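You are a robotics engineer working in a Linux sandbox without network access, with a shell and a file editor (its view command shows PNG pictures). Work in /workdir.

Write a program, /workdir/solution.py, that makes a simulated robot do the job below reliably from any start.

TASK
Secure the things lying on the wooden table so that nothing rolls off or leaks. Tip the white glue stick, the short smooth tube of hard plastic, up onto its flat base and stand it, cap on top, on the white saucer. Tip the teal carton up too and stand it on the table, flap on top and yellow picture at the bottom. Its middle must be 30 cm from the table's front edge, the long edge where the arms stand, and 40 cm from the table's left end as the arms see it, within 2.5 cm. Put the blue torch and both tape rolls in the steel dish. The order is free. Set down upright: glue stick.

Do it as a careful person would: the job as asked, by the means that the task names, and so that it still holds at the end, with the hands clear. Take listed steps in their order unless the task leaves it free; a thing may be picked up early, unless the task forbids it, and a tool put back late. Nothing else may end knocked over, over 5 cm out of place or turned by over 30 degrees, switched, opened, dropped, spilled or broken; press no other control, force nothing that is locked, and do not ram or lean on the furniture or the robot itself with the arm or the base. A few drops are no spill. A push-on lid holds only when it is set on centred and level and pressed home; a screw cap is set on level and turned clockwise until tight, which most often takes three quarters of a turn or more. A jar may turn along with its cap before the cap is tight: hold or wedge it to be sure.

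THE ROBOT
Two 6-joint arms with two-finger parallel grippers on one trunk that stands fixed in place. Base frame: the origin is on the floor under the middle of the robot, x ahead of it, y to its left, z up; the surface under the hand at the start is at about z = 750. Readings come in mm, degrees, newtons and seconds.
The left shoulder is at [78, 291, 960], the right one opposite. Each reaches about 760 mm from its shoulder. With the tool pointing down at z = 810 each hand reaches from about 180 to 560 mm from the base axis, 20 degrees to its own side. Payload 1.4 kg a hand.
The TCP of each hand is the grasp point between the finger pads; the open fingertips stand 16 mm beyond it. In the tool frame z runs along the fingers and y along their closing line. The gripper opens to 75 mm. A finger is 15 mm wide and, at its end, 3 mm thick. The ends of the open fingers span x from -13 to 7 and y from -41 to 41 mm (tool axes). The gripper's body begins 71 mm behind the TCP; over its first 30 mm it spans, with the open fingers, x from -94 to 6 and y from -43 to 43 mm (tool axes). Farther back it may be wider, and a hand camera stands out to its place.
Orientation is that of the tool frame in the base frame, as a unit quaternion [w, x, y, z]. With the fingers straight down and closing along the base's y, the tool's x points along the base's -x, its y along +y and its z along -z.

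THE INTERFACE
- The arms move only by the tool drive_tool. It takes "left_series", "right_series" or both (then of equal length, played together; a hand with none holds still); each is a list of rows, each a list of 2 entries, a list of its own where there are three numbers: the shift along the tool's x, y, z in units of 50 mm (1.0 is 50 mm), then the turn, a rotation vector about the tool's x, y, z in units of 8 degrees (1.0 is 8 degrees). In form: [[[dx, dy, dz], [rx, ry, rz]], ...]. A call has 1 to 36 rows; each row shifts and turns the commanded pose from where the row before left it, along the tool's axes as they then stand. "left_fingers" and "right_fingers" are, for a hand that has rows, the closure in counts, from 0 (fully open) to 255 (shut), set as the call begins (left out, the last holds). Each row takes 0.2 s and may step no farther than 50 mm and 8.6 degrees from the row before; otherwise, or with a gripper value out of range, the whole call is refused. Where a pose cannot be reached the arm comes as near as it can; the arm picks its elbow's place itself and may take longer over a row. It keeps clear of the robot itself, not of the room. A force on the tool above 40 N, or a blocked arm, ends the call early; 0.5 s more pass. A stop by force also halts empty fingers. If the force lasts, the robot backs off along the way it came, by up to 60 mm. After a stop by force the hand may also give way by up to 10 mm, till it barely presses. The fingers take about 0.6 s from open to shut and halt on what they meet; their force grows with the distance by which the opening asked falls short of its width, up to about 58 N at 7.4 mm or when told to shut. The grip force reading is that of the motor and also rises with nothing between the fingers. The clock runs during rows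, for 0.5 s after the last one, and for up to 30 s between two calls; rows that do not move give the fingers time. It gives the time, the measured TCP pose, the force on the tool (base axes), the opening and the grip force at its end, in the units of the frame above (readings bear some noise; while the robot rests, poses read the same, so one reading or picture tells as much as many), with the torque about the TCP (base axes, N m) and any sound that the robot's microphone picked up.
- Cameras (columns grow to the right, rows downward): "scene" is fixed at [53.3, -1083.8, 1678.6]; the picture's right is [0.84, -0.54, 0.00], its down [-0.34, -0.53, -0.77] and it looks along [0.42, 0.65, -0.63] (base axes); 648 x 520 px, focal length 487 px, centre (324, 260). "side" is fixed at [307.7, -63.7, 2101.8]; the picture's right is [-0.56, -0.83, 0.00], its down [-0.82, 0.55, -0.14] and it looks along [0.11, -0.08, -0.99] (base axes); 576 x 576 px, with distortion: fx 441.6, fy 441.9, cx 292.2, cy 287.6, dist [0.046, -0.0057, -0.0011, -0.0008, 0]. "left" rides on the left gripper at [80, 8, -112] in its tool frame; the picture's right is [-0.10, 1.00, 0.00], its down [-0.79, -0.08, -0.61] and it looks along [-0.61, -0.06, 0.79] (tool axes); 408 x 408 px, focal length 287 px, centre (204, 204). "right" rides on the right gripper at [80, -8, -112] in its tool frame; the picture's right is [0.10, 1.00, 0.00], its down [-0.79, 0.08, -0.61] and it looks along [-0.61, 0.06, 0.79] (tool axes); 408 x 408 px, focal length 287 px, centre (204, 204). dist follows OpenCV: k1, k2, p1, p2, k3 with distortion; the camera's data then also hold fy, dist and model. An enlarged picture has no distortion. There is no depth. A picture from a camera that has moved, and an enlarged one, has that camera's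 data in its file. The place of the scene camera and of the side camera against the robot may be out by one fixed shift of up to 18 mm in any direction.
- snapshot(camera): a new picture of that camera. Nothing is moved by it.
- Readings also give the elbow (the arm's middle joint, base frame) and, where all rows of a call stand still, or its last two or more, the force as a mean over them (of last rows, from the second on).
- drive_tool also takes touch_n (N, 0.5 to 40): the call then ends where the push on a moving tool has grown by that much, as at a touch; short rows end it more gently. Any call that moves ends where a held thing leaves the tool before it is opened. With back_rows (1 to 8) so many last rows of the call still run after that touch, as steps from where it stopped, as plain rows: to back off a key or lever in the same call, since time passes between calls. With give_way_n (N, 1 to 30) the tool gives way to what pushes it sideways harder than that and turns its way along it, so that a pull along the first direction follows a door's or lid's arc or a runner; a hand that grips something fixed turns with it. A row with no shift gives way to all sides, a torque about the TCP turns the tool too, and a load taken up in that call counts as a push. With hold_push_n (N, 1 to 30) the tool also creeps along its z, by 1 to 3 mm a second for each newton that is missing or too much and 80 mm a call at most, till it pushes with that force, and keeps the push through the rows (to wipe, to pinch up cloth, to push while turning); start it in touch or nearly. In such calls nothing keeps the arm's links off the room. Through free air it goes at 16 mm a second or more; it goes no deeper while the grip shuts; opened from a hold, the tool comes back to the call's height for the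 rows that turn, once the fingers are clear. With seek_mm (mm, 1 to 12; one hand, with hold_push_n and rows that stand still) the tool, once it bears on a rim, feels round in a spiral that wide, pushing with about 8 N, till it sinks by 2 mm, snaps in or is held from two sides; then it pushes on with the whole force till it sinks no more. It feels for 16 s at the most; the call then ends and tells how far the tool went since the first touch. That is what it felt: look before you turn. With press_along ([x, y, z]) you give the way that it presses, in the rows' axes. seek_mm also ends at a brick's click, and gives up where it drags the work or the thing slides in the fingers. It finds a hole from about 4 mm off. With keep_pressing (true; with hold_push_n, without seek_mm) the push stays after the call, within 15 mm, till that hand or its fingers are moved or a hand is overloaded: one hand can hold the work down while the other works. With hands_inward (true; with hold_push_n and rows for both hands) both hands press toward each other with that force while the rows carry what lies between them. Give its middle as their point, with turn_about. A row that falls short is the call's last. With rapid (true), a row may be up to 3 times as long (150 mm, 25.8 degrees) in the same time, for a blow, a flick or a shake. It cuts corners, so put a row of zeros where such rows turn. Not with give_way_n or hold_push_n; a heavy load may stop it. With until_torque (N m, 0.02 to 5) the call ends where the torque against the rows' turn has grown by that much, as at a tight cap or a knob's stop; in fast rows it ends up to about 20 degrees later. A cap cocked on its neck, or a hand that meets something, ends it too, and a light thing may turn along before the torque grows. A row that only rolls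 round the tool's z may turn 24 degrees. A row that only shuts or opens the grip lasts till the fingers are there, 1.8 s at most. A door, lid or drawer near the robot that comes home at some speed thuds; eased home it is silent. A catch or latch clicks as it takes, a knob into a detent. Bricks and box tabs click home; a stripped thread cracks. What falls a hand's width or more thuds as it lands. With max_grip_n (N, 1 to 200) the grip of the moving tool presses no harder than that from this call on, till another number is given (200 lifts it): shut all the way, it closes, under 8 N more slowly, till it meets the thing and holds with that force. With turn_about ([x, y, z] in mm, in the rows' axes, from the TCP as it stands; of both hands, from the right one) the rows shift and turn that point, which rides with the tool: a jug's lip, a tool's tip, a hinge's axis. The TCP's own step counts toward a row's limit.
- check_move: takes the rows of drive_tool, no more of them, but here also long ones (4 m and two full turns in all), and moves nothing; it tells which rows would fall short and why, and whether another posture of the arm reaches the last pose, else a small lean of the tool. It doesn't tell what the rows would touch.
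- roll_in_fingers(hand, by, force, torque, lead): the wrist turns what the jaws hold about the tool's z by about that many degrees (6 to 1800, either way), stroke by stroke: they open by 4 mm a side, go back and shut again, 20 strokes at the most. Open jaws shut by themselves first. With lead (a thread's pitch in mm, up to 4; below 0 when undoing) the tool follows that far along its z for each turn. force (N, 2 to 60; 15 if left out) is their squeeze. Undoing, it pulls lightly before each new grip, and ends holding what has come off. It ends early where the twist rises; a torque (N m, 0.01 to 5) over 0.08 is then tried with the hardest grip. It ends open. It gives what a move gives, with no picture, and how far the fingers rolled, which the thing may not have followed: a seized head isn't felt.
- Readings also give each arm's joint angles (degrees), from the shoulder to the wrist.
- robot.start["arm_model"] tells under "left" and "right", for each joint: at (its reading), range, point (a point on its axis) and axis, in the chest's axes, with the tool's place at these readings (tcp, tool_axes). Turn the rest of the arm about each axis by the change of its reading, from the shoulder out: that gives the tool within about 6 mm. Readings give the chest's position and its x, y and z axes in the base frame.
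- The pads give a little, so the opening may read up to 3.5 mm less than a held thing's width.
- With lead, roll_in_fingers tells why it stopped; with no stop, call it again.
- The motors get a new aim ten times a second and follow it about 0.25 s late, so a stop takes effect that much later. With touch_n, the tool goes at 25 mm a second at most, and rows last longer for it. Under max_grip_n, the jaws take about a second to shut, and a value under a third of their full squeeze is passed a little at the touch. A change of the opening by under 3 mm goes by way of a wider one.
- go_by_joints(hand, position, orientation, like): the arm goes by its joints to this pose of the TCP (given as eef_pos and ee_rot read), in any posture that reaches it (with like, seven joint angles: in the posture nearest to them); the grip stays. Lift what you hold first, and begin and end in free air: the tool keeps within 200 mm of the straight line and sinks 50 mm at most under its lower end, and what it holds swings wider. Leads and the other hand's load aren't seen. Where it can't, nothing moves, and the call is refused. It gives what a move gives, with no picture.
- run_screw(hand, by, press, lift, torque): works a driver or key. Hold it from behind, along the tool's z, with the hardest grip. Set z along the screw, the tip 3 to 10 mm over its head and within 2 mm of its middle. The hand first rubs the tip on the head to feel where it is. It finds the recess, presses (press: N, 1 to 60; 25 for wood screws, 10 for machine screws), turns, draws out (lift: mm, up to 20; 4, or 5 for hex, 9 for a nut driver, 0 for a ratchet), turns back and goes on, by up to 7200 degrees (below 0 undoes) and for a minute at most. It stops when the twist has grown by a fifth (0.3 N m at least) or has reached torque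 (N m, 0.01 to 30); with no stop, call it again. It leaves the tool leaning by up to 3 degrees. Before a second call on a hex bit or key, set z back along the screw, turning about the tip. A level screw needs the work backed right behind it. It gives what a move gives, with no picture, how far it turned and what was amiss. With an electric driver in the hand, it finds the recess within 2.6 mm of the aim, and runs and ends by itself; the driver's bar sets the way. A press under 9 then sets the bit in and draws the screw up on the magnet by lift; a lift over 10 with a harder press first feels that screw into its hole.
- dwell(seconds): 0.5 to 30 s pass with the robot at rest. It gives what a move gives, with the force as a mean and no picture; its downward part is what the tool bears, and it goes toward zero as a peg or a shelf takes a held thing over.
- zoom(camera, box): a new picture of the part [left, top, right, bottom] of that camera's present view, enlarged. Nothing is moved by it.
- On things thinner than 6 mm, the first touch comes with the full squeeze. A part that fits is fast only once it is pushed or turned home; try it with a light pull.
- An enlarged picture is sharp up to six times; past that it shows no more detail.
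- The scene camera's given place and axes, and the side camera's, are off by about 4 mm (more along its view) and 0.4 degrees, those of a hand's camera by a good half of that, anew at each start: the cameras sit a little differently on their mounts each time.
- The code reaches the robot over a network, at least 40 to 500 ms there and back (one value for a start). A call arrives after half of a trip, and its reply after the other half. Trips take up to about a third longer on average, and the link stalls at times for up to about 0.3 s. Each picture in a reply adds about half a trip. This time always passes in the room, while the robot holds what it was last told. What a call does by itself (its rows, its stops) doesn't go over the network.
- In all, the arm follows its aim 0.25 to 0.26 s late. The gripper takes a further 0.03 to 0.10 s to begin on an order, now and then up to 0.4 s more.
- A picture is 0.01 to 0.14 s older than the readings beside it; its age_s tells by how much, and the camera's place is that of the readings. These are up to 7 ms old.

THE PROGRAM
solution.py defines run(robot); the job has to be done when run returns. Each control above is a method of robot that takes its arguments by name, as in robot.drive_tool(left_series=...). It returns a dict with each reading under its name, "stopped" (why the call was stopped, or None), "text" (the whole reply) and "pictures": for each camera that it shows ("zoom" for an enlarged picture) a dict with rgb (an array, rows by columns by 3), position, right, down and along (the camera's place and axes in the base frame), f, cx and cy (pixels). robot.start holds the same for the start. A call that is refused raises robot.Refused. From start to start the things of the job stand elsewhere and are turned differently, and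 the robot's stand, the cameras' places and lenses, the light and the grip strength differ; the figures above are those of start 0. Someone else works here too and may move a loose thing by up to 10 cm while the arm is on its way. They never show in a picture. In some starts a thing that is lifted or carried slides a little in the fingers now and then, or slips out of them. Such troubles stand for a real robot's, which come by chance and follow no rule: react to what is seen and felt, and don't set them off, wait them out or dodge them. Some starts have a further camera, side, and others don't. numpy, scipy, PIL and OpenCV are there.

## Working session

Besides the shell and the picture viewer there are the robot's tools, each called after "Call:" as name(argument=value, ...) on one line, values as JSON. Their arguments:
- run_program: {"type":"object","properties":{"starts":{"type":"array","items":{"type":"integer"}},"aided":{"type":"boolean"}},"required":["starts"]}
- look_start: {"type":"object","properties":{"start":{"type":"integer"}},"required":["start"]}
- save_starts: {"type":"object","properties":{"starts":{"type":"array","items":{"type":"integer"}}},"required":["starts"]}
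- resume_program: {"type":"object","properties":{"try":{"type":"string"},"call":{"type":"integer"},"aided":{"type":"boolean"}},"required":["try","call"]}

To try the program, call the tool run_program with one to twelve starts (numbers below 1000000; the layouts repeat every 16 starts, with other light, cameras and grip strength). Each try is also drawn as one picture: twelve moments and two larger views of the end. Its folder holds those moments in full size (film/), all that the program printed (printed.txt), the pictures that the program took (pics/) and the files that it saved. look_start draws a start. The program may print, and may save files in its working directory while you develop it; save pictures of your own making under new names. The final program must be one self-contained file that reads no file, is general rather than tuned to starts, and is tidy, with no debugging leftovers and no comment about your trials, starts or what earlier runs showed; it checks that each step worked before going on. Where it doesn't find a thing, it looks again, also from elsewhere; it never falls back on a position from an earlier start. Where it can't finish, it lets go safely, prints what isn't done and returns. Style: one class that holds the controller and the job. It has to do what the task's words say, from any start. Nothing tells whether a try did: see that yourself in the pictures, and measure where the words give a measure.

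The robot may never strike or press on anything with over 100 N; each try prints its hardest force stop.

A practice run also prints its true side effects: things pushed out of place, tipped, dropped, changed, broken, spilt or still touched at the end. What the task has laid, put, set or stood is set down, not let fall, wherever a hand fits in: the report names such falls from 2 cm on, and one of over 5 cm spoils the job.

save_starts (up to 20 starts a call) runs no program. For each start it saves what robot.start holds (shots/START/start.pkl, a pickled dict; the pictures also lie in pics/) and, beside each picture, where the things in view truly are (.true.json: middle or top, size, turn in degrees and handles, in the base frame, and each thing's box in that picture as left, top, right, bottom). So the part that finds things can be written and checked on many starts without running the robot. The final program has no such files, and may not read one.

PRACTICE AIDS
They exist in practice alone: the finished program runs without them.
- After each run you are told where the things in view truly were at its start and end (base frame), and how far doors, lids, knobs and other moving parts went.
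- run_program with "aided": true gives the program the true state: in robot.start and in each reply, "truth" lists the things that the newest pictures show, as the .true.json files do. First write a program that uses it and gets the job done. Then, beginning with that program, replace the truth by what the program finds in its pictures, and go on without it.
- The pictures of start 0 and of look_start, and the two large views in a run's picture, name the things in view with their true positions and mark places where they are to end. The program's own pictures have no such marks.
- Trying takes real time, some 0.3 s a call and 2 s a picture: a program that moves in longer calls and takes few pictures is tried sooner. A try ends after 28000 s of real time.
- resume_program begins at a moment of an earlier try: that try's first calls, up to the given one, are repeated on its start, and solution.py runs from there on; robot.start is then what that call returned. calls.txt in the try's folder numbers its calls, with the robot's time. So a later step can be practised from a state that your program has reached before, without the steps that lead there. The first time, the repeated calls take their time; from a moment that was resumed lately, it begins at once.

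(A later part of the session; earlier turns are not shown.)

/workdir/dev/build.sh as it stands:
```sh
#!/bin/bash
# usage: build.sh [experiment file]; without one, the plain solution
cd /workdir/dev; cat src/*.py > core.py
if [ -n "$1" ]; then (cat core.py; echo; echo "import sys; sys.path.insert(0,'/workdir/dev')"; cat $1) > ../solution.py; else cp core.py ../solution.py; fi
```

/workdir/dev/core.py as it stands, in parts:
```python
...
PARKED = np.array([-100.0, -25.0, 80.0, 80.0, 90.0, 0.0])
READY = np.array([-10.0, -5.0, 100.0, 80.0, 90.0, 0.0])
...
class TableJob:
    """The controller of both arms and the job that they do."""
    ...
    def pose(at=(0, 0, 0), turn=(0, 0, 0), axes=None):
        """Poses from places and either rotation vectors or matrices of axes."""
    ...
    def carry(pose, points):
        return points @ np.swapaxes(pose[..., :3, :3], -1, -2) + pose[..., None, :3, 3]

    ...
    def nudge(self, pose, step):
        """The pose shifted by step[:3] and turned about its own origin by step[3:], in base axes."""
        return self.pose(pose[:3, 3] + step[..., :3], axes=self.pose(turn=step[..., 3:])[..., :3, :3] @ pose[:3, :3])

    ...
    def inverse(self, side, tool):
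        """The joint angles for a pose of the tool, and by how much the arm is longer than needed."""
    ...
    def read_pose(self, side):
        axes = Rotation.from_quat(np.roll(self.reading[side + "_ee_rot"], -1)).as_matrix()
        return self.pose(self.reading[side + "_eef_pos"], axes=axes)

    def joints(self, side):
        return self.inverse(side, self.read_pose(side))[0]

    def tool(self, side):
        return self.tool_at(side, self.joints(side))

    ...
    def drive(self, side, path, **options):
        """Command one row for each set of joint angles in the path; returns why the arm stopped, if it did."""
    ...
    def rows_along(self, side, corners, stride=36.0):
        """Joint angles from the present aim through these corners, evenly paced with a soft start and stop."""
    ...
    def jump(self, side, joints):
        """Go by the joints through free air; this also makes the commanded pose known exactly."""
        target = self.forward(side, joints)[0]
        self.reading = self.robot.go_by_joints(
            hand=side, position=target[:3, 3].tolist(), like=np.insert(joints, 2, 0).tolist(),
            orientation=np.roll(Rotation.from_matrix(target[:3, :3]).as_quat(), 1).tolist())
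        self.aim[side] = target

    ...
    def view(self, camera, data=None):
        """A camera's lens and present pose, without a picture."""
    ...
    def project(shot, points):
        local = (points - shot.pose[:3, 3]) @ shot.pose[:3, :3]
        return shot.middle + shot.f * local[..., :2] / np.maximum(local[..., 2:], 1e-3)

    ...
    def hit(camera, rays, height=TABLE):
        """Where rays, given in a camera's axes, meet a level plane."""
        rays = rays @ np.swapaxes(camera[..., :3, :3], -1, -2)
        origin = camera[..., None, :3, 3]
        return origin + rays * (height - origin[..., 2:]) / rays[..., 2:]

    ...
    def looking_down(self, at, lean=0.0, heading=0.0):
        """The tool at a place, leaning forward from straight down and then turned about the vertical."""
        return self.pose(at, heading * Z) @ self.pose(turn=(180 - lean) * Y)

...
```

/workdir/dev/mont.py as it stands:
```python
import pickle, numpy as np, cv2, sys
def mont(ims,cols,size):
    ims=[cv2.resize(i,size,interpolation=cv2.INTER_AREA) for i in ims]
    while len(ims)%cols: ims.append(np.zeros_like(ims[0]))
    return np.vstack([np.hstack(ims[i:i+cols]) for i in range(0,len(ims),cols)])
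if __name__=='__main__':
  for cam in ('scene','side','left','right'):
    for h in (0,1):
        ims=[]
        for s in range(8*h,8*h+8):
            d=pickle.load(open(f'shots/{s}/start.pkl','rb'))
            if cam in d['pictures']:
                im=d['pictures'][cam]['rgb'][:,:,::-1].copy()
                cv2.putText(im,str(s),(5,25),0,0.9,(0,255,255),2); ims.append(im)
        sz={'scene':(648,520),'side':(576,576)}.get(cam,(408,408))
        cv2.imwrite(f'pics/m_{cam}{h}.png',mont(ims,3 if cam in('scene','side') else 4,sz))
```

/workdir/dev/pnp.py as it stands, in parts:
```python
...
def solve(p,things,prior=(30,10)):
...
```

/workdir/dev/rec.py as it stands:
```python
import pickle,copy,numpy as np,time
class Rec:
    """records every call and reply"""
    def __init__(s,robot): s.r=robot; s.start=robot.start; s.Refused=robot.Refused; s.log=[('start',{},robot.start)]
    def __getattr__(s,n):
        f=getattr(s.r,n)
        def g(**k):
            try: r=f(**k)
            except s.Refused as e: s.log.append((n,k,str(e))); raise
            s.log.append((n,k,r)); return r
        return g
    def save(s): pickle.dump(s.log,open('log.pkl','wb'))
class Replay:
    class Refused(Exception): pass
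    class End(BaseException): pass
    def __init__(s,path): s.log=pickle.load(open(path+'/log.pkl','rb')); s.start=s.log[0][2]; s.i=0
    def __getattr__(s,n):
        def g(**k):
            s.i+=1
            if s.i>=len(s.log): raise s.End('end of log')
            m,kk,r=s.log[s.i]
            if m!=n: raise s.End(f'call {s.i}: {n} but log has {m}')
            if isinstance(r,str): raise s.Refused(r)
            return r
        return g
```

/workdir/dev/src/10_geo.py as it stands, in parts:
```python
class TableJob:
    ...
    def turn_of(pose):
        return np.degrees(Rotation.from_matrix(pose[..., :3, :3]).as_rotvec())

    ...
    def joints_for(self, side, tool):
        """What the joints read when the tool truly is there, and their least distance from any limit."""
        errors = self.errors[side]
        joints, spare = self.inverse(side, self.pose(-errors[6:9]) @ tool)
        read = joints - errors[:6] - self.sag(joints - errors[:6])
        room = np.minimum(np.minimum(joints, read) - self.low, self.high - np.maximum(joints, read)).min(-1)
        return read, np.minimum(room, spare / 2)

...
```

```bash
cd /workdir; cat > dev/t14.py <<'E'
import sys; sys.path.insert(0,'dev')
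from rec import *
R=Replay('runs/006_start37')
for i in (56,60,64,109,110,111):
    n,k,r=R.log[i]; print(i,n,len(k.get('left_series',[])),r['stopped'],list(r.keys()) if i==56 else '','\n',r['text'][:900 if i==60 else 500],'\n')
E
python3 dev/t14.py
```

```text
56 drive_tool 15 None ['stopped', 'text', 'clock', 'left_eef_pos', 'left_ee_rot', 'left_ft_force', 'left_torque', 'left_width', 'left_grip_force', 'left_joint angles', 'left_elbow', 'right_eef_pos', 'right_ee_rot', 'right_ft_force', 'right_torque', 'right_width', 'right_grip_force', 'right_joint angles', 'right_elbow', "left joints allow a turn about the tool's z of", 'chest position', 'chest axes', 'pictures'] 
 clock: 133.0
left_eef_pos: [434.4, 118.1, 890.8]
left_ee_rot: [0.247, 0.665, 0.658, -0.253]
left_ft_force: [-4.6, 0.0, -0.4]
left_torque: [0.04, -0.01, 0.04]
left_width: 75.1
left_grip_force: 0.0
left_joint angles: [15.6, 25.9, 0.0, 96.6, 45.0, 50.2, -70.4]
left_elbow: [192.5, 265.0, 1197.1]
right_eef_pos: [22.9, -511.2, 1187.6]
right_ee_rot: [0.247, 0.708, 0.594, -0.291]
right_ft_force: [1.3, -1.0, -0.8]
right_torque: [-0.02, -0.01, 0.03]
right_width: 75.1
right_grip_force: 0.0
right_joint angl 

60 drive_tool 14 None  
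 clock: 136.1
left_eef_pos: [448.1, 118.6, 896.5]
left_ee_rot: [-0.049, 0.492, 0.868, -0.042]
left_ft_force: [3.7, -0.8, 0.8]
left_torque: [-0.03, 0.05, -0.04]
left_width: 75.1
left_grip_force: 0.0
left_joint angles: [26.5, 55.9, 0.0, 42.0, 87.9, 85.4, -32.8]
left_elbow: [272.9, 194.6, 1107.6]
left hand out of reach, approached as far as the arm can: row 11 (row 11: joint 4 at its end (1 is at the shoulder); short by 2.0 mm and 3.0 degrees)
right_eef_pos: [22.9, -511.0, 1187.5]
right_ee_rot: [0.247, 0.708, 0.594, -0.292]
right_ft_force: [0.4, 0.4, -0.7]
right_torque: [-0.07, -0.02, 0.03]
right_width: 75.1
right_grip_force: 0.1
right_joint angles: [-100.2, -24.9, 0.0, 80.0, 79.9, 89.6, -0.1]
right_elbow: [75.3, -210.5, 1201.1]
left joints allow a turn about the tool's z of: [80.0, -10.0]
chest position: [-0.2, 0.1, 960.0]
chest axes: [[1.0, 0.0, 0.0], [0.0, 1.0, 0.0], [0.0, 0.0, 1.0]] 

64 drive_tool 6 None  
 clock: 138.2
left_eef_pos: [445.7, 118.4, 886.1]
left_ee_rot: [0.015, 0.448, 0.89, -0.079]
left_ft_force: [5.3, -2.8, -0.2]
left_torque: [0.05, 0.02, -0.03]
left_width: 0.0
left_grip_force: 40.9
left_joint angles: [24.5, 45.3, 0.0, 62.4, 71.0, 80.9, -28.9]
left_elbow: [249.4, 216.6, 1147.6]
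right_eef_pos: [22.9, -511.0, 1187.5]
right_ee_rot: [0.247, 0.708, 0.594, -0.292]
right_ft_force: [0.5, -0.7, -1.1]
right_torque: [-0.07, 0.0, 0.04]
right_width: 75.1
right_grip_force: 0.0
right_joint angles: 

109 drive_tool 2 None  
 clock: 212.1
left_eef_pos: [509.8, -27.7, 861.5]
left_ee_rot: [0.255, 0.281, 0.912, -0.155]
left_ft_force: [-2.7, 0.6, -1.5]
left_mean force: [-3.62, 2.35, -1.25]
left_torque: [0.0, -0.04, -0.03]
left_width: 0.0
left_grip_force: 40.6
left_joint angles: [33.4, 47.3, 0.0, 69.0, 30.0, 81.5, 1.7]
left_elbow: [243.2, 181.1, 1139.2]
right_eef_pos: [23.0, -510.7, 1188.1]
right_ee_rot: [0.247, 0.708, 0.593, -0.292]
right_ft_force: [0.0, -0.5, 0.8]
right_mean force: [-0.06, 0.04, -0.26]
right_torque: [-0 

110 drive_tool 2 None  
 clock: 213.1
left_eef_pos: [509.8, -27.7, 861.6]
left_ee_rot: [0.255, 0.281, 0.912, -0.155]
left_ft_force: [-3.0, 1.6, -0.8]
left_mean force: [-2.73, 2.09, -1.05]
left_torque: [-0.02, -0.06, -0.03]
left_width: 0.0
left_grip_force: 41.1
left_joint angles: [33.4, 47.3, 0.0, 69.0, 30.0, 81.5, 1.7]
left_elbow: [243.2, 181.1, 1139.2]
right_eef_pos: [23.0, -510.7, 1188.1]
right_ee_rot: [0.247, 0.708, 0.593, -0.292]
right_ft_force: [-0.4, 0.1, 0.3]
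right_mean force: [0.07, -0.32, -0.32]
right_torque: [ 

111 drive_tool 7 None  
 clock: 215.1
left_eef_pos: [520.0, -8.4, 840.2]
left_ee_rot: [0.241, 0.262, 0.934, -0.041]
left_ft_force: [-6.0, 3.9, -1.0]
left_torque: [-0.05, -0.02, -0.04]
left_width: 0.0
left_grip_force: 40.1
left_joint angles: [35.0, 53.3, 0.0, 60.8, 37.9, 94.6, 2.6]
left_elbow: [248.2, 165.1, 1117.5]
right_eef_pos: [23.0, -510.7, 1188.1]
right_ee_rot: [0.247, 0.708, 0.593, -0.292]
right_ft_force: [0.2, -0.1, -0.1]
right_torque: [-0.01, -0.01, 0.01]
right_width: 75.1
right_grip_force: 0.0
right_joint angle 
```

```bash
cd /workdir; cat > dev/t13.py <<'E'
import sys; sys.path.insert(0,'dev')
from core import *
from rec import *
np.set_printoptions(precision=2,suppress=True,linewidth=220)
R=Replay('runs/006_start37'); j=TableJob(R); A=np.eye(4); D=[]
for i,(n,k,r) in enumerate(R.log[:108]):
    if i<61 or n!='drive_tool': continue
    for a,b in k['left_series']: A=A@j.pose(np.array(a)*50,np.array(b)*8)
    j.reading=r; D.append((i,A,j.joints('left'),r['left_ft_force']))
    if 'out of reach' in r['text']: print(i,'short')
j.reading=R.log[60][2]; A0=j.read_pose('left'); As=np.array([d[1] for d in D]); Q=np.array([d[2] for d in D])
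f=lambda v:j.inverse('left',A0@j.pose(v[:3],v[3:])@As)[0]
v=least_squares(lambda v:(f(v)-Q).ravel(),np.zeros(6)).x; print(v); C=f(v)
for k in range(1,len(D)): print(D[k][0],'dc',(C[k]-C[k-1]).round(1),'lag',C[k]-Q[k],'dq',(Q[k]-Q[k-1]).round(1),D[k][3])
E
python3 dev/t13.py
```

```text
[ 0.25 -0.83  3.51  0.04  0.65 -0.05]
68 dc [  5.4 -34.5  75.1 -96.   26.   49.2] lag [ 0.01 -0.67  0.35 -0.32  0.19  0.26] dq [  5.3 -34.6  74.9 -95.5  25.5  49.2] [2.9, -1.7, -0.8]
72 dc [-14.5  16.1 -32.8  74.2 -26.4 -33.5] lag [-0.1   0.62 -0.6   0.39 -0.28 -0.14] dq [-14.4  14.8 -31.9  73.5 -25.9 -33.1] [-3.4, -0.1, 0.1]
73 dc [ 0.2 -1.1 -0.9 -1.7  0.2  1.8] lag [ 0.04 -0.55 -0.24 -0.23  0.    0.38] dq [ 0.1  0.  -1.2 -1.1 -0.   1.3] [0.2, 0.3, -1.1]
74 dc [ 0.2  1.7  1.   2.8  1.1 -3.6] lag [ 0.09  0.69 -0.01  0.16  0.3  -0.28] dq [ 0.2  0.5  0.8  2.4  0.8 -3. ] [-2.1, 0.5, 0.6]
75 dc [ 0.3 -2.5  1.1 -2.5 -0.6  2. ] lag [ 0.2  -0.65  0.38 -0.35  0.01  0.27] dq [ 0.2 -1.2  0.7 -2.  -0.3  1.5] [3.4, -1.0, 0.5]
76 dc [-1.4  1.7 -2.6  0.2 -0.8  0.8] lag [-0.19  0.59 -0.46 -0.14 -0.27  0.42] dq [-1.   0.5 -1.8  0.  -0.5  0.6] [-3.9, 0.6, 0.0]
77 dc [ 0.9 -0.2  2.8  2.4  1.1 -1.2] lag [ 0.17  0.3   0.17  0.24  0.28 -0.23] dq [ 0.6  0.1  2.2  2.   0.6 -0.5] [5.3, -0.1, -0.8]
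78 dc [ 0.1 -0.4 -2.2 -0.6 -1.1 -0.4] lag [ 0.06 -0.08 -0.08 -0.21 -0.23 -0.11] dq [ 0.2  0.  -2.  -0.2 -0.6 -0.6] [1.5, -1.0, -1.2]
79 dc [-0.   2.1  1.6 -1.   0.7  0. ] lag [ 0.11  0.74  0.05  0.12  0.35 -0.01] dq [-0.1  1.3  1.5 -1.3  0.1 -0.1] [0.0, -0.2, 1.8]
80 dc [-0.2 -2.  -1.1  1.7 -1.3  0.7] lag [-0.1  -0.58 -0.47  0.23 -0.39  0.24] dq [-0.  -0.7 -0.6  1.6 -0.6  0.4] [-0.5, -0.3, -1.7]
81 dc [-0.9  2.2  0.4 -2.1  2.  -1.2] lag [-0.19  0.71 -0.02 -0.05  0.54 -0.36] dq [-0.8  1.  -0.  -1.8  1.1 -0.6] [-0.9, -0.2, 1.0]
82 dc [ 0.1 -2.5 -0.4  1.9 -2.1 -0.4] lag [-0.09 -0.47 -0.2   0.23 -0.34 -0.28] dq [-0.  -1.3 -0.2  1.6 -1.3 -0.5] [-1.2, -0.2, -1.4]
83 dc [ 0.2 -0.1 -0.9 -0.7 -0.1  2.2] lag [-0.06 -0.27 -0.48  0.18 -0.23  0.46] dq [ 0.2 -0.3 -0.6 -0.6 -0.2  1.5] [1.2, 0.0, -1.2]
84 dc [ 0.1  2.7  0.2 -1.4  1.3  1.1] lag [ 0.06  1.12 -0.27  0.25  0.46  0.19] dq [-0.   1.3 -0.  -1.5  0.6  1.4] [0.2, 0.4, 2.5]
85 dc [ 0.7 -0.2  0.6  0.9  0.3 -0.1] lag [0.31 0.43 0.05 0.5  0.53 0.09] dq [ 0.4  0.5  0.2  0.6  0.2 -0. ] [1.5, 0.9, 0.2]
86 dc [ 1.1 -2.1  1.4 -0.  -0.3 -0.9] lag [ 0.21 -0.49  0.07  0.41  0.13 -0.36] dq [ 1.2 -1.2  1.4  0.1  0.1 -0.5] [0.3, 0.1, -0.7]
87 dc [-1.4  1.6 -0.9  1.8 -0.9 -0.4] lag [-0.42  0.61 -0.29  0.28 -0.36 -0.22] dq [-0.7  0.5 -0.5  1.9 -0.4 -0.6] [-3.6, 0.4, 0.6]
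88 dc [ 1.5 -0.3 -1.3 -0.9  2.3  1.1] lag [ 0.08  0.18 -0.26 -0.2   0.28  0.04] dq [ 1.   0.1 -1.3 -0.4  1.6  0.9] [-1.9, 1.7, 0.1]
89 dc [  7.4  11.4 -17.7 -41.8  -6.3   9.9] lag [ 0.24  0.76 -0.37 -0.6  -0.    0.17] dq [  7.3  10.8 -17.6 -41.4  -6.    9.7] [2.2, -1.0, 0.2]
90 dc [-0.6  2.2  0.2  1.4  0.1 -1.4] lag [-0.22  0.6   0.3  -0.27  0.06 -0.45] dq [-0.1  2.3 -0.5  1.1  0.  -0.7] [-3.6, 1.9, 0.3]
91 dc [ 1.7 -1.2 -0.7 -1.3 -0.1  2.6] lag [ 0.17 -0.57 -0.12 -0.57  0.11  0.35] dq [ 1.3 -0.1 -0.3 -1.  -0.1  1.8] [-0.8, 0.9, -1.4]
92 dc [-2.3  0.5  0.1 -1.2  0.7 -2.4] lag [-0.18 -0.03  0.02 -0.38  0.1  -0.23] dq [-1.9 -0.1 -0.  -1.4  0.8 -1.8] [-1.2, 0.1, 0.0]
93 dc [ 2.  -1.6  1.7 -0.2  0.4 -0.1] lag [ 0.21 -1.01  0.72 -0.36  0.34 -0.08] dq [ 1.6 -0.6  1.  -0.2  0.2 -0.3] [5.4, -1.4, -0.9]
94 dc [-1.2  0.3 -0.3  1.6 -1.9  0.2] lag [-0.34 -0.59  0.08  0.65 -0.61 -0.07] dq [-0.7 -0.1  0.3  0.6 -0.9  0.2] [2.1, -0.8, -1.1]
95 dc [ 1.2 -1.7 -1.3 -1.3  0.9  1.6] lag [ 0.15 -0.92 -0.09 -0.29  0.18  0.06] dq [ 0.7 -1.4 -1.1 -0.4  0.2  1.5] [2.5, -1.1, -0.8]
96 dc [ 0.1  1.3  0.1  0.6  0.8 -0.1] lag [ 0.1   0.33 -0.02  0.06  0.35  0.03] dq [ 0.1  0.  -0.   0.3  0.6 -0. ] [-1.6, 0.7, -0.2]
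97 dc [ 0.4 -0.7  0.9  0.5  0.  -1.7] lag [ 0.2  -0.32  0.63  0.23  0.12 -0.39] dq [ 0.3 -0.1  0.3  0.3  0.3 -1.3] [2.0, 0.2, -0.2]
98 dc [-1.4  2.3 -2.3  1.  -1.2  2.1] lag [-0.35  0.58 -0.14 -0.08 -0.4   0.31] dq [-0.8  1.4 -1.5  1.3 -0.7  1.4] [-3.7, 0.5, -0.2]
99 dc [-1.5 -1.3  0.  -0.6 -0.7 -0. ] lag [-0.13 -0.58 -0.06 -0.28 -0.12  0.03] dq [-1.7 -0.1 -0.  -0.4 -0.9  0.2] [0.2, -0.3, -1.4]
100 dc [ 2.8 -1.7  3.2 -2.1  0.5 -0.9] lag [ 0.19 -1.03  0.95 -0.93  0.21 -0.13] dq [ 2.5 -1.3  2.2 -1.5  0.1 -0.7] [6.2, -1.9, -0.4]
101 dc [-0.8  3.4 -1.3  1.2 -0.1  1. ] lag [-0.29  0.78 -0.33  0.21 -0.05  0.21] dq [-0.3  1.6 -0.1  0.1  0.1  0.6] [-2.4, 1.4, 0.3]
102 dc [ 0.7 -2.2 -0.3  1.7 -0.1 -2.2] lag [ 0.18 -0.98 -0.11  0.06 -0.01 -0.49] dq [ 0.3 -0.4 -0.5  1.9 -0.1 -1.5] [1.5, 0.3, -2.2]
103 dc [0.3 1.1 0.6 0.2 2.  1.4] lag [0.26 0.18 0.23 0.21 0.63 0.34] dq [ 0.2 -0.   0.2  0.   1.3  0.6] [3.5, -0.6, 1.5]
104 dc [-0.6 -2.  -0.9 -1.2 -0.9 -1. ] lag [-0.11 -1.03  0.09 -0.65 -0.02 -0.31] dq [-0.2 -0.8 -0.8 -0.4 -0.2 -0.4] [1.1, -0.5, -1.7]
105 dc [-0.8  3.   0.1  0.2 -1.3  0.8] lag [-0.36  0.7   0.02  0.26 -0.43  0.39] dq [-0.5  1.2  0.1 -0.7 -0.9  0.1] [-1.6, 0.6, 0.6]
106 dc [  8.3   5.  -22.   29.    6.2   2.6] lag [ 0.1   0.72 -0.66  0.71  0.19  0.4 ] dq [  7.8   5.  -21.4  28.6   5.5   2.6] [-6.2, 3.4, -2.3]
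107 dc [ 1.2  3.4  5.2 -8.8  0.6  1. ] lag [ 0.12  0.89  0.29 -0.13  0.24  0.43] dq [ 1.1  3.2  4.3 -7.9  0.6  0.9] [-3.6, 2.9, 1.9]
```

```bash
cd /workdir; cat > dev/t8.py <<'E'
import sys; sys.path.insert(0,'dev')
from core import *
from rec import *
from mont import mont
R=Replay('runs/006_start37'); j=TableJob(R)
j.errors,j.camera_error,ov,R.i,j.grain=pickle.load(open('runs/006_start37/cal.pkl','rb'))
ims=[]
for n,k,r in R.log[R.i+1:]:
    if n=='drive_tool': j.reading=r
    if n=='zoom' and k['camera']=='scene':
        s=j.view(k['camera'],r['pictures']['zoom']); im=np.clip(255*(r['pictures']['zoom']['rgb'][:,:,::-1]/255)**.5,0,255).astype(np.uint8).copy()
        T=j.tool('left'); w=j.reading['left_width']/2
        c=j.project(s,j.carry(T,np.array([[-10,0,-55.]])))[0].astype(int); im=cv2.resize(im,None,fx=2,fy=2,interpolation=cv2.INTER_CUBIC)
        L=[([[-94,-43,-71],[6,-43,-71],[6,43,-71],[-94,43,-71],[-94,-43,-71]],(0,255,0)),([[88,8,-120],[-44,0,-120]],(255,0,255))]
        for g in(-1,1): L.append(([[6,g*w,16],[-6,g*w,16],[-13,g*w,4],[-85,g*w,-60],[6,g*w,-60],[6,g*w,16]],(0,0,255) if g>0 else (255,255,0)))
        for P,col in L:
            cv2.polylines(im,[(2*j.project(s,j.carry(T,np.array(P,float)))+.5).round().astype(np.int32)],False,col,1)
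        im=cv2.getRectSubPix(im,(660,660),tuple(2.*c)); ims.append(im)
cv2.imwrite('pics/t.png',mont([ims[i] for i in(0,1,2,3,4,7)],3,(660,660)))
E
python3 dev/t8.py
```

```text
(no output)
```

View /workdir/pics/t.png

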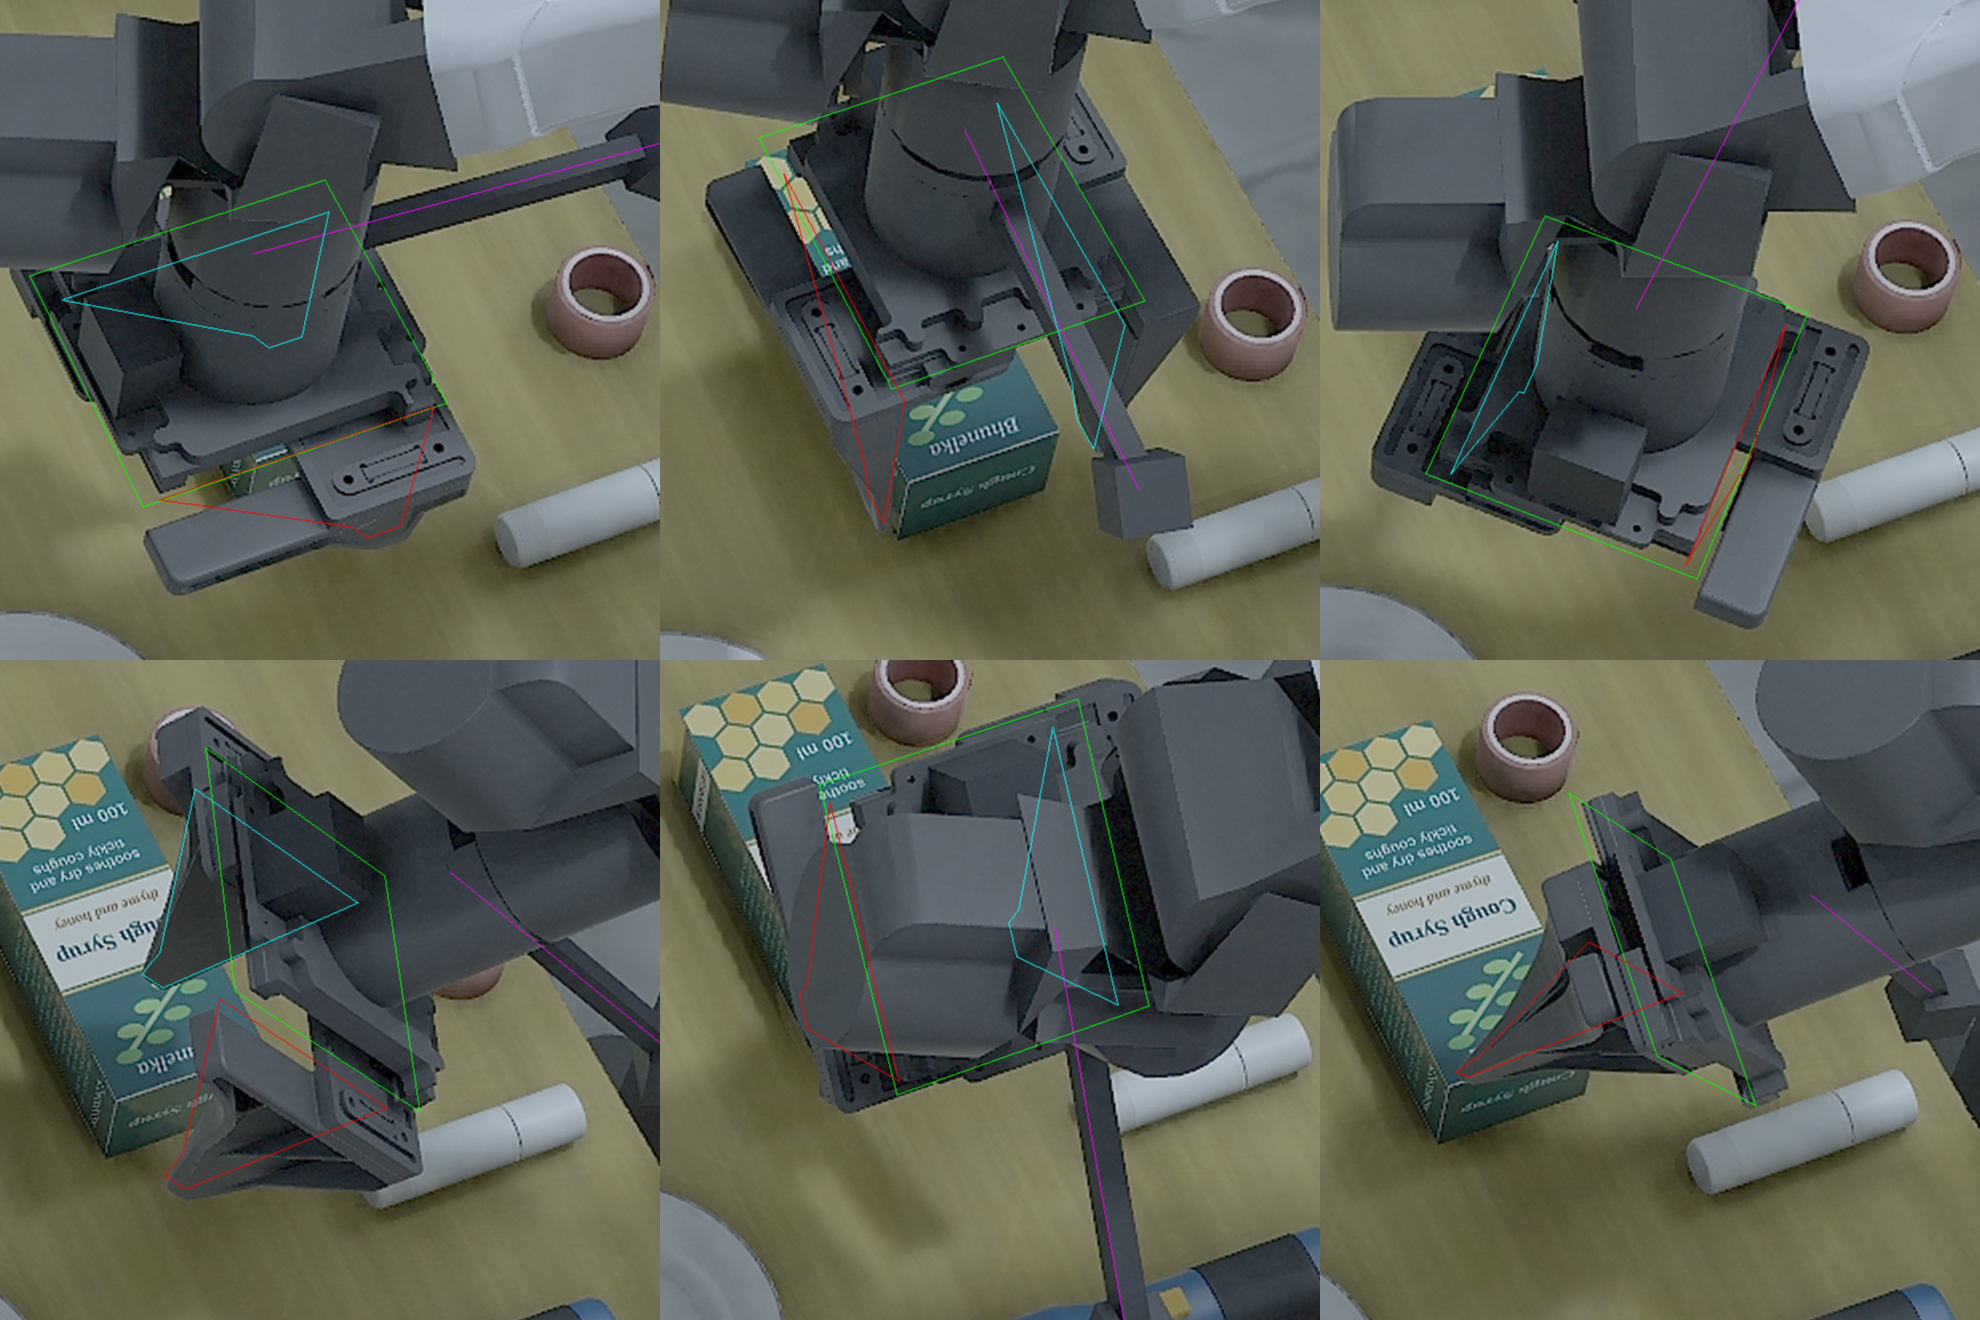

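```bash
cd /workdir; cat > dev/t15.py <<'E'
import sys; sys.path.insert(0,'dev')
from core import *
import pickle,json,pnp
from mont import mont
ims=[]
for s,cam in((0,'scene'),(1,'scene'),(2,'scene'),(3,'scene'),(4,'scene'),(0,'side')):
    d=pickle.load(open(f'shots/{s}/start.pkl','rb')); j=TableJob(SimpleNamespace(start=d)); v=j.view(cam)
    th=json.load(open(f'shots/{s}/pics/000_{cam}.true.json'))['things']
    v.pose=j.nudge(v.stated,pnp.solve(d['pictures'][cam],th,(30,.4))[0])
    im=np.clip(255*(d['pictures'][cam]['rgb'][:,:,::-1]/255)**.5,0,255).astype(np.uint8); im=cv2.resize(im,None,fx=2,fy=2,interpolation=cv2.INTER_CUBIC)
    for z,col in((893,(0,0,255)),(750,(0,255,0))):
        P=np.array([[-150,-350,z],[150,-350,z],[150,350,z],[-150,350,z],[-150,-350,z]],float)
        cv2.polylines(im,[(2*j.project(v,P)+.5).round().astype(np.int32)],False,col,1)
    c=j.project(v,np.array([[120,0,820.]]))[0]; ims.append(cv2.getRectSubPix(im,(660,660),tuple(2.*c)))
cv2.imwrite('pics/t.png',mont(ims,3,(660,660)))
E
python3 dev/t15.py
```

```text
(no output)
```

View /workdir/pics/t.png

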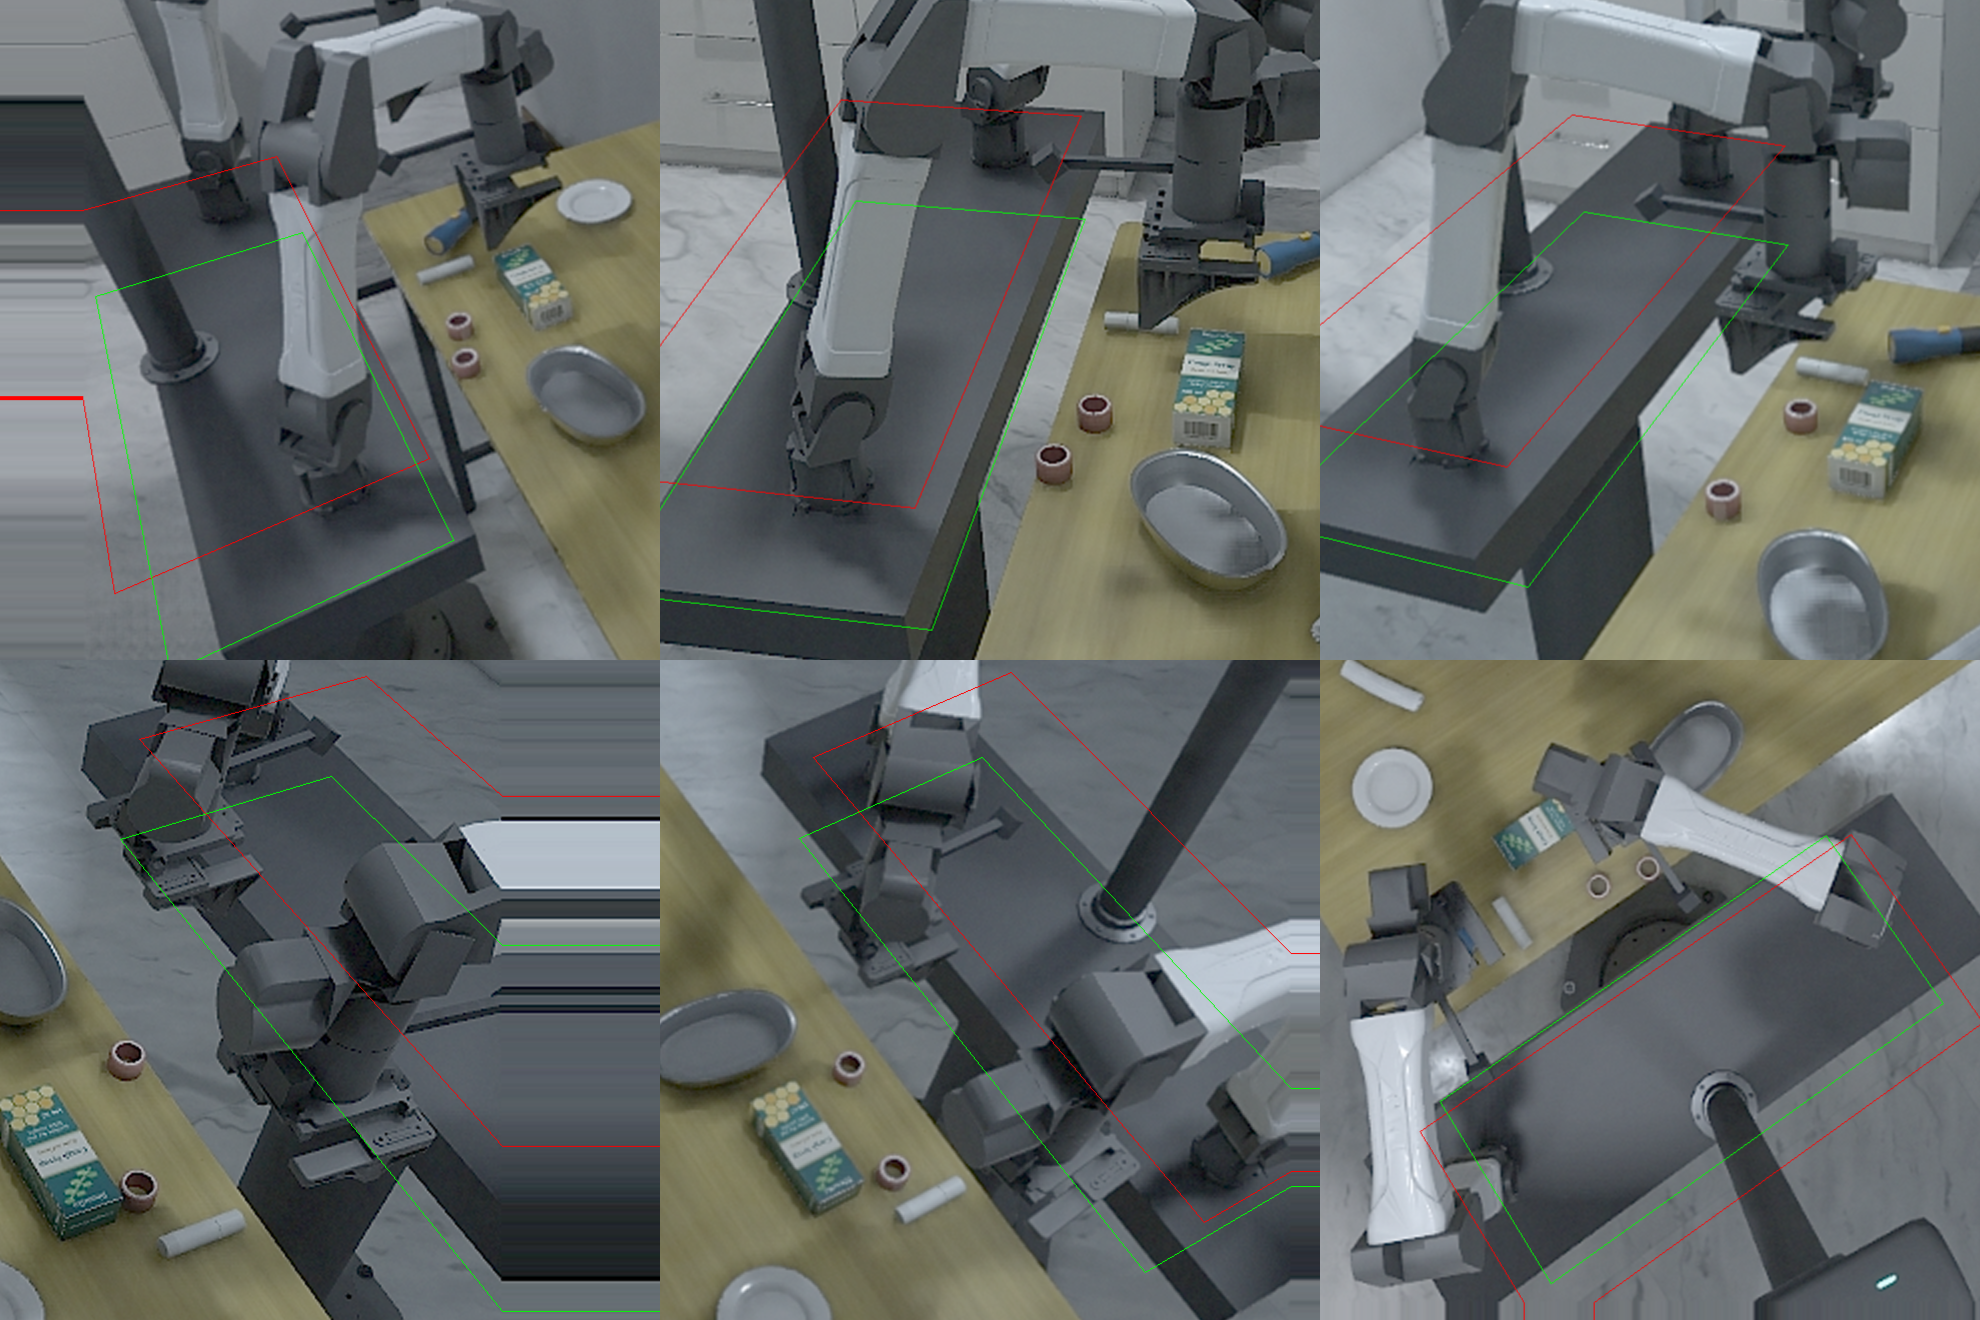

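```bash
cd /workdir; cat > dev/t16.py <<'E'
import sys; sys.path.insert(0,'dev')
from core import *
import pickle,json,pnp
np.set_printoptions(precision=0,suppress=True)
V=[]
for i,(s,cam) in enumerate(((0,'scene'),(1,'scene'),(2,'scene'),(3,'scene'),(4,'scene'),(0,'side'))):
    d=pickle.load(open(f'shots/{s}/start.pkl','rb')); j=TableJob(SimpleNamespace(start=d)); v=j.view(cam)
    th=json.load(open(f'shots/{s}/pics/000_{cam}.true.json'))['things']
    v.pose=j.nudge(v.stated,pnp.solve(d['pictures'][cam],th,(30,.4))[0]); v.c=j.project(v,np.array([[120,0,820.]]))[0]; V.append(v)
def ray(p):
    v=V[p[0]//660+3*(p[1]//660)]; u=v.c+(np.array(p)%660-329.5)/2; return v,np.r_[(u-v.middle)/v.f,1][None]
for p in((905,613),(1105,112),(1475,557),(477,533),(1888,796),(85,723),(764,740),(220,655)):
    v,r=ray(p); print(p,j.hit(v.pose,r,893))
for p in((1485,610),(484,568),(82,765),(762,772)):
    v,r=ray(p); print(p,[j.hit(v.pose,r,z)[0] for z in(853,843,833)])
for p in((985,520),(988,630),(1640,425),(1655,570),(1527,590),(1540,655),(237,1200),(248,1150),(315,1310),(392,1180)):
    v,r=ray(p); print(p,[j.hit(v.pose,r,z)[0] for z in(840,700,500,300)])
E
python3 dev/t16.py
```

```text
(905, 613) [[ 177. -464.  893.]]
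(1105, 112) [[178. 363. 893.]]
(1475, 557) [[ 188. -466.  893.]]
(477, 533) [[ 159. -467.  893.]]
(1888, 796) [[ 163. -423.  893.]]
(85, 723) [[ 191. -398.  893.]]
(764, 740) [[ 187. -403.  893.]]
(220, 655) [[ -78. -469.  893.]]
(1485, 610) [array([ 200., -483.,  853.]), array([ 193., -474.,  843.]), array([ 186., -465.,  833.])]
(484, 568) [array([ 154., -480.,  853.]), array([ 155., -472.,  843.]), array([ 157., -465.,  833.])]
(82, 765) [array([ 200., -377.,  853.]), array([ 193., -388.,  843.]), array([ 186., -400.,  833.])]
(762, 772) [array([ 193., -391.,  853.]), array([ 187., -399.,  843.]), array([ 181., -407.,  833.])]
(985, 520) [array([ 193., -302.,  840.]), array([ 146., -158.,  700.]), array([ 79.,  49., 500.]), array([ 12., 255., 300.])]
(988, 630) [array([ 226., -424.,  840.]), array([ 185., -300.,  700.]), array([ 126., -123.,  500.]), array([ 66.,  55., 300.])]
(1640, 425) [array([ 201., -192.,  840.]), array([107., -21., 700.]), array([-27., 224., 500.]), array([-162.,  468.,  300.])]
(1655, 570) [array([ 305., -381.,  840.]), array([ 228., -242.,  700.]), array([119., -43., 500.]), array([ 10., 156., 300.])]
(1527, 590) [array([ 212., -438.,  840.]), array([ 120., -309.,  700.]), array([ -11., -124.,  500.]), array([-143.,   61.,  300.])]
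(1540, 655) [array([ 260., -503.,  840.]), array([ 176., -384.,  700.]), array([  56., -215.,  500.]), array([-64., -46., 300.])]
(237, 1200) [array([353., 189., 840.]), array([275., 123., 700.]), array([162.,  29., 500.]), array([ 49., -65., 300.])]
(248, 1150) [array([316., 147., 840.]), array([231.,  75., 700.]), array([110., -28., 500.]), array([ -11., -131.,  300.])]
(315, 1310) [array([353., 304., 840.]), array([275., 255., 700.]), array([162., 187., 500.]), array([ 49., 118., 300.])]
(392, 1180) [array([218., 223., 840.]), array([119., 162., 700.]), array([-24.,  76., 500.]), array([-166.,  -11.,  300.])]
```

```bash
cd /workdir; cat > dev/exp2.py <<'E'
def run(robot):
    j=TableJob(robot); np.set_printoptions(precision=1,suppress=True,linewidth=200); side='left'
    j.jump('right',READY); j.drive('right',j.rows_along('right',PARKED)); j.jump(side,READY)
    first=True
    for z,lean,head,y in((770,0,0,60),(770,0,45,60),(770,0,-45,60),(770,0,-90,60),(770,0,-130,60),(762,35,0,100),(762,35,0,300),(790,20,0,0)):
        P=[j.looking_down([400,y,900],lean,head)]+[j.looking_down([x,y,z],lean,head) for x in range(400,160,-8)]
        P=np.array(P); st=np.linalg.inv(np.concatenate([j.aim[side][None],P[:-1]]))@P
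        r=robot.check_move(left_series=np.stack([st[:,:3,3]/50,j.turn_of(st)/8],1).tolist())
        q,m=j.joints_for(side,P); k=np.nonzero(m<0)[0]
        print(z,lean,head,y,'ik ends at row',k[:1]+1,list(r) if first else '',r['text'][:330]); first=False
E
dev/build.sh exp2.py; python3 - <<'E'
import json
for s in range(16):
    th=json.load(open(f'/workdir/shots/{s}/pics/000_scene.true.json'))['things']+json.load(open(f'/workdir/shots/{s}/pics/000_side.true.json'))['things']
    o={}
    for t in th:
        if t['name'] in('plaster tape roll','glue stick','saucer','cough syrup carton') or 'torch' in t['name'] or 'dish' in t['name']:
            if 'centre' in t: o[(t['name'][:5],tuple(round(v) for v in t['centre'][:2]))]=round(t['yaw'])
    print(s,' '.join(f'{k[0]}{k[1]}{v if k[0] not in("plast","sauce") else ""}' for k,v in sorted(o.items())))
print([t for t in th if 'torch' in t['name'] or 'dish' in t['name'] or 'glue' in t['name']][:7])
E
```

```text
Traceback (most recent call last):
  File "<stdin>", line 7, in <module>
KeyError: 'yaw'
```

Call:
run_program(starts=[5])

```text
start 5: the program ran to its end; ended at 10 s after 11 calls; force stops 0; side effects: none; picture: runs/007_start5/film.png
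truly, at the start (base frame, mm): glue stick middle [314.0, 118.0, 760.0], turned -90.0 degrees; saucer top [543.0, 140.0, 755.0], turned -179.0 degrees; cough syrup carton middle [400.0, 1.0, 771.0], turned 0.0 degrees; table top top [715.0, -250.0, 750.0], turned -90.0 degrees; pocket torch middle [366.0, 204.0, 767.0], turned 0.0 degrees; dressing dish top [364.0, -257.0, 754.0], turned 82.0 degrees; plaster tape roll middle [275.0, 43.0, 762.0], turned 98.0 degrees; plaster tape roll middle [332.0, -63.0, 762.0], turned 73.0 degrees; glue stick cap middle [282.0, 118.0, 760.0], turned -90.0 degrees; torch switch middle [369.0, 204.0, 784.0], slid to 0.0 (shut 0.0, open 8.0); carton flap middle [400.0, 73.0, 771.0], turned to -0.0 degrees (shut 0.0, open 88.0); steel dressing dish middle [364.0, -257.0, 769.0], turned 82.0 degrees; saucer middle [543.0, 140.0, 759.0], turned -179.0 degrees; long wrapped bandage middle [566.0, -266.0, 762.0]
truly, at the end (base frame, mm): glue stick middle [314.0, 118.0, 760.0], turned -90.0 degrees; saucer top [543.0, 140.0, 755.0], turned -179.0 degrees; cough syrup carton middle [400.0, 1.0, 771.0], turned 0.0 degrees; table top top [715.0, -250.0, 750.0], turned -90.0 degrees; pocket torch middle [366.0, 204.0, 767.0], turned 0.0 degrees; dressing dish top [364.0, -257.0, 754.0], turned 82.0 degrees; plaster tape roll middle [275.0, 43.0, 762.0], turned 98.0 degrees; plaster tape roll middle [332.0, -63.0, 762.0], turned 73.0 degrees; torch switch middle [369.0, 204.0, 784.0], slid to 0.0 (shut 0.0, open 8.0); glue stick cap middle [282.0, 118.0, 760.0], turned -90.0 degrees; carton flap middle [400.0, 73.0, 771.0], turned to -0.0 degrees (shut 0.0, open 88.0); saucer middle [543.0, 140.0, 759.0], turned -179.0 degrees
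truly, parts that move: torch switch slides from 0 (shut) to 8 (open) mm: 0 at the start, 0 to 0 on the way, 0 at the end; carton flap turns from 0 (shut) to 88 (open) degrees: -0 at the start, -0 to -0 on the way, -0 at the end; clear case lid turns from 0 (shut) to 95 (open) degrees: -0 at the start, -0 to -0 on the way, -0 at the end
770 0 0 60 ik ends at row [] ['stopped', 'text', 'left hand would fall short', 'pictures'] left hand would fall short: row 31 (row 31: the arm would meet the robot's body; short by 3.0 mm and 0.0 degrees; no clear posture reaches the last pose from here; it does with the tool turned by [-11.0, 11.0, 0.0] degrees about the base axes)
770 0 45 60 ik ends at row []  left hand would fall short: row 26, 27, 28, 29, 30, 31 (row 26: the arm would meet the robot's body; short by 5.0 mm and 0.0 degrees; no clear posture reaches the last pose from here)
770 0 -45 60 ik ends at row []  left hand would fall short: row 26, 27, 28, 29, 30, 31 (row 26: the arm would meet the robot's body; short by 6.0 mm and 0.0 degrees; no clear posture reaches the last pose from here)
770 0 -90 60 ik ends at row []  left hand would fall short: row 24, 25, 26, 27, 28, 29, 30, 31 (row 24: the arm would meet the robot's body; short by 4.0 mm and 0.0 degrees; no clear posture reaches the last pose from here)
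770 0 -130 60 ik ends at row []  left hand would fall short: row 19, 20, 21, 22, 23, 24, 25, 26, 27, 28, 29, 30, 31 (row 19: the arm would meet the robot's body; short by 7.0 mm and 0.0 degrees; no clear posture reaches the last pose from here)
762 35 0 100 ik ends at row []  left hand would fall short: row 13, 14, 15, 16, 17, 18, 19, 20, 21, 22, 23, 24, 25, 26, 27, 28, 29, 30, 31 (row 13: the arm would meet the robot's body; short by 8.0 mm and 0.0 degrees; no clear posture reaches the last pose from here)
762 35 0 300 ik ends at row [20]  left hand would fall short: row 13, 14, 15, 16, 17, 18, 19, 20, 21, 22, 23, 24, 25, 26, 27, 28, 29, 30, 31 (row 13: the arm would meet the robot's body; short by 6.0 mm and 0.0 degrees; no clear posture reaches the last pose from here)
790 20 0 0 ik ends at row []  left hand would fall short: row 18, 19, 20, 21, 22, 23, 24, 25, 26, 27, 28, 29, 30, 31 (row 18: the arm would meet the robot's body; short by 9.0 mm and 0.0 degrees; no clear posture reaches the last pose from here)
```

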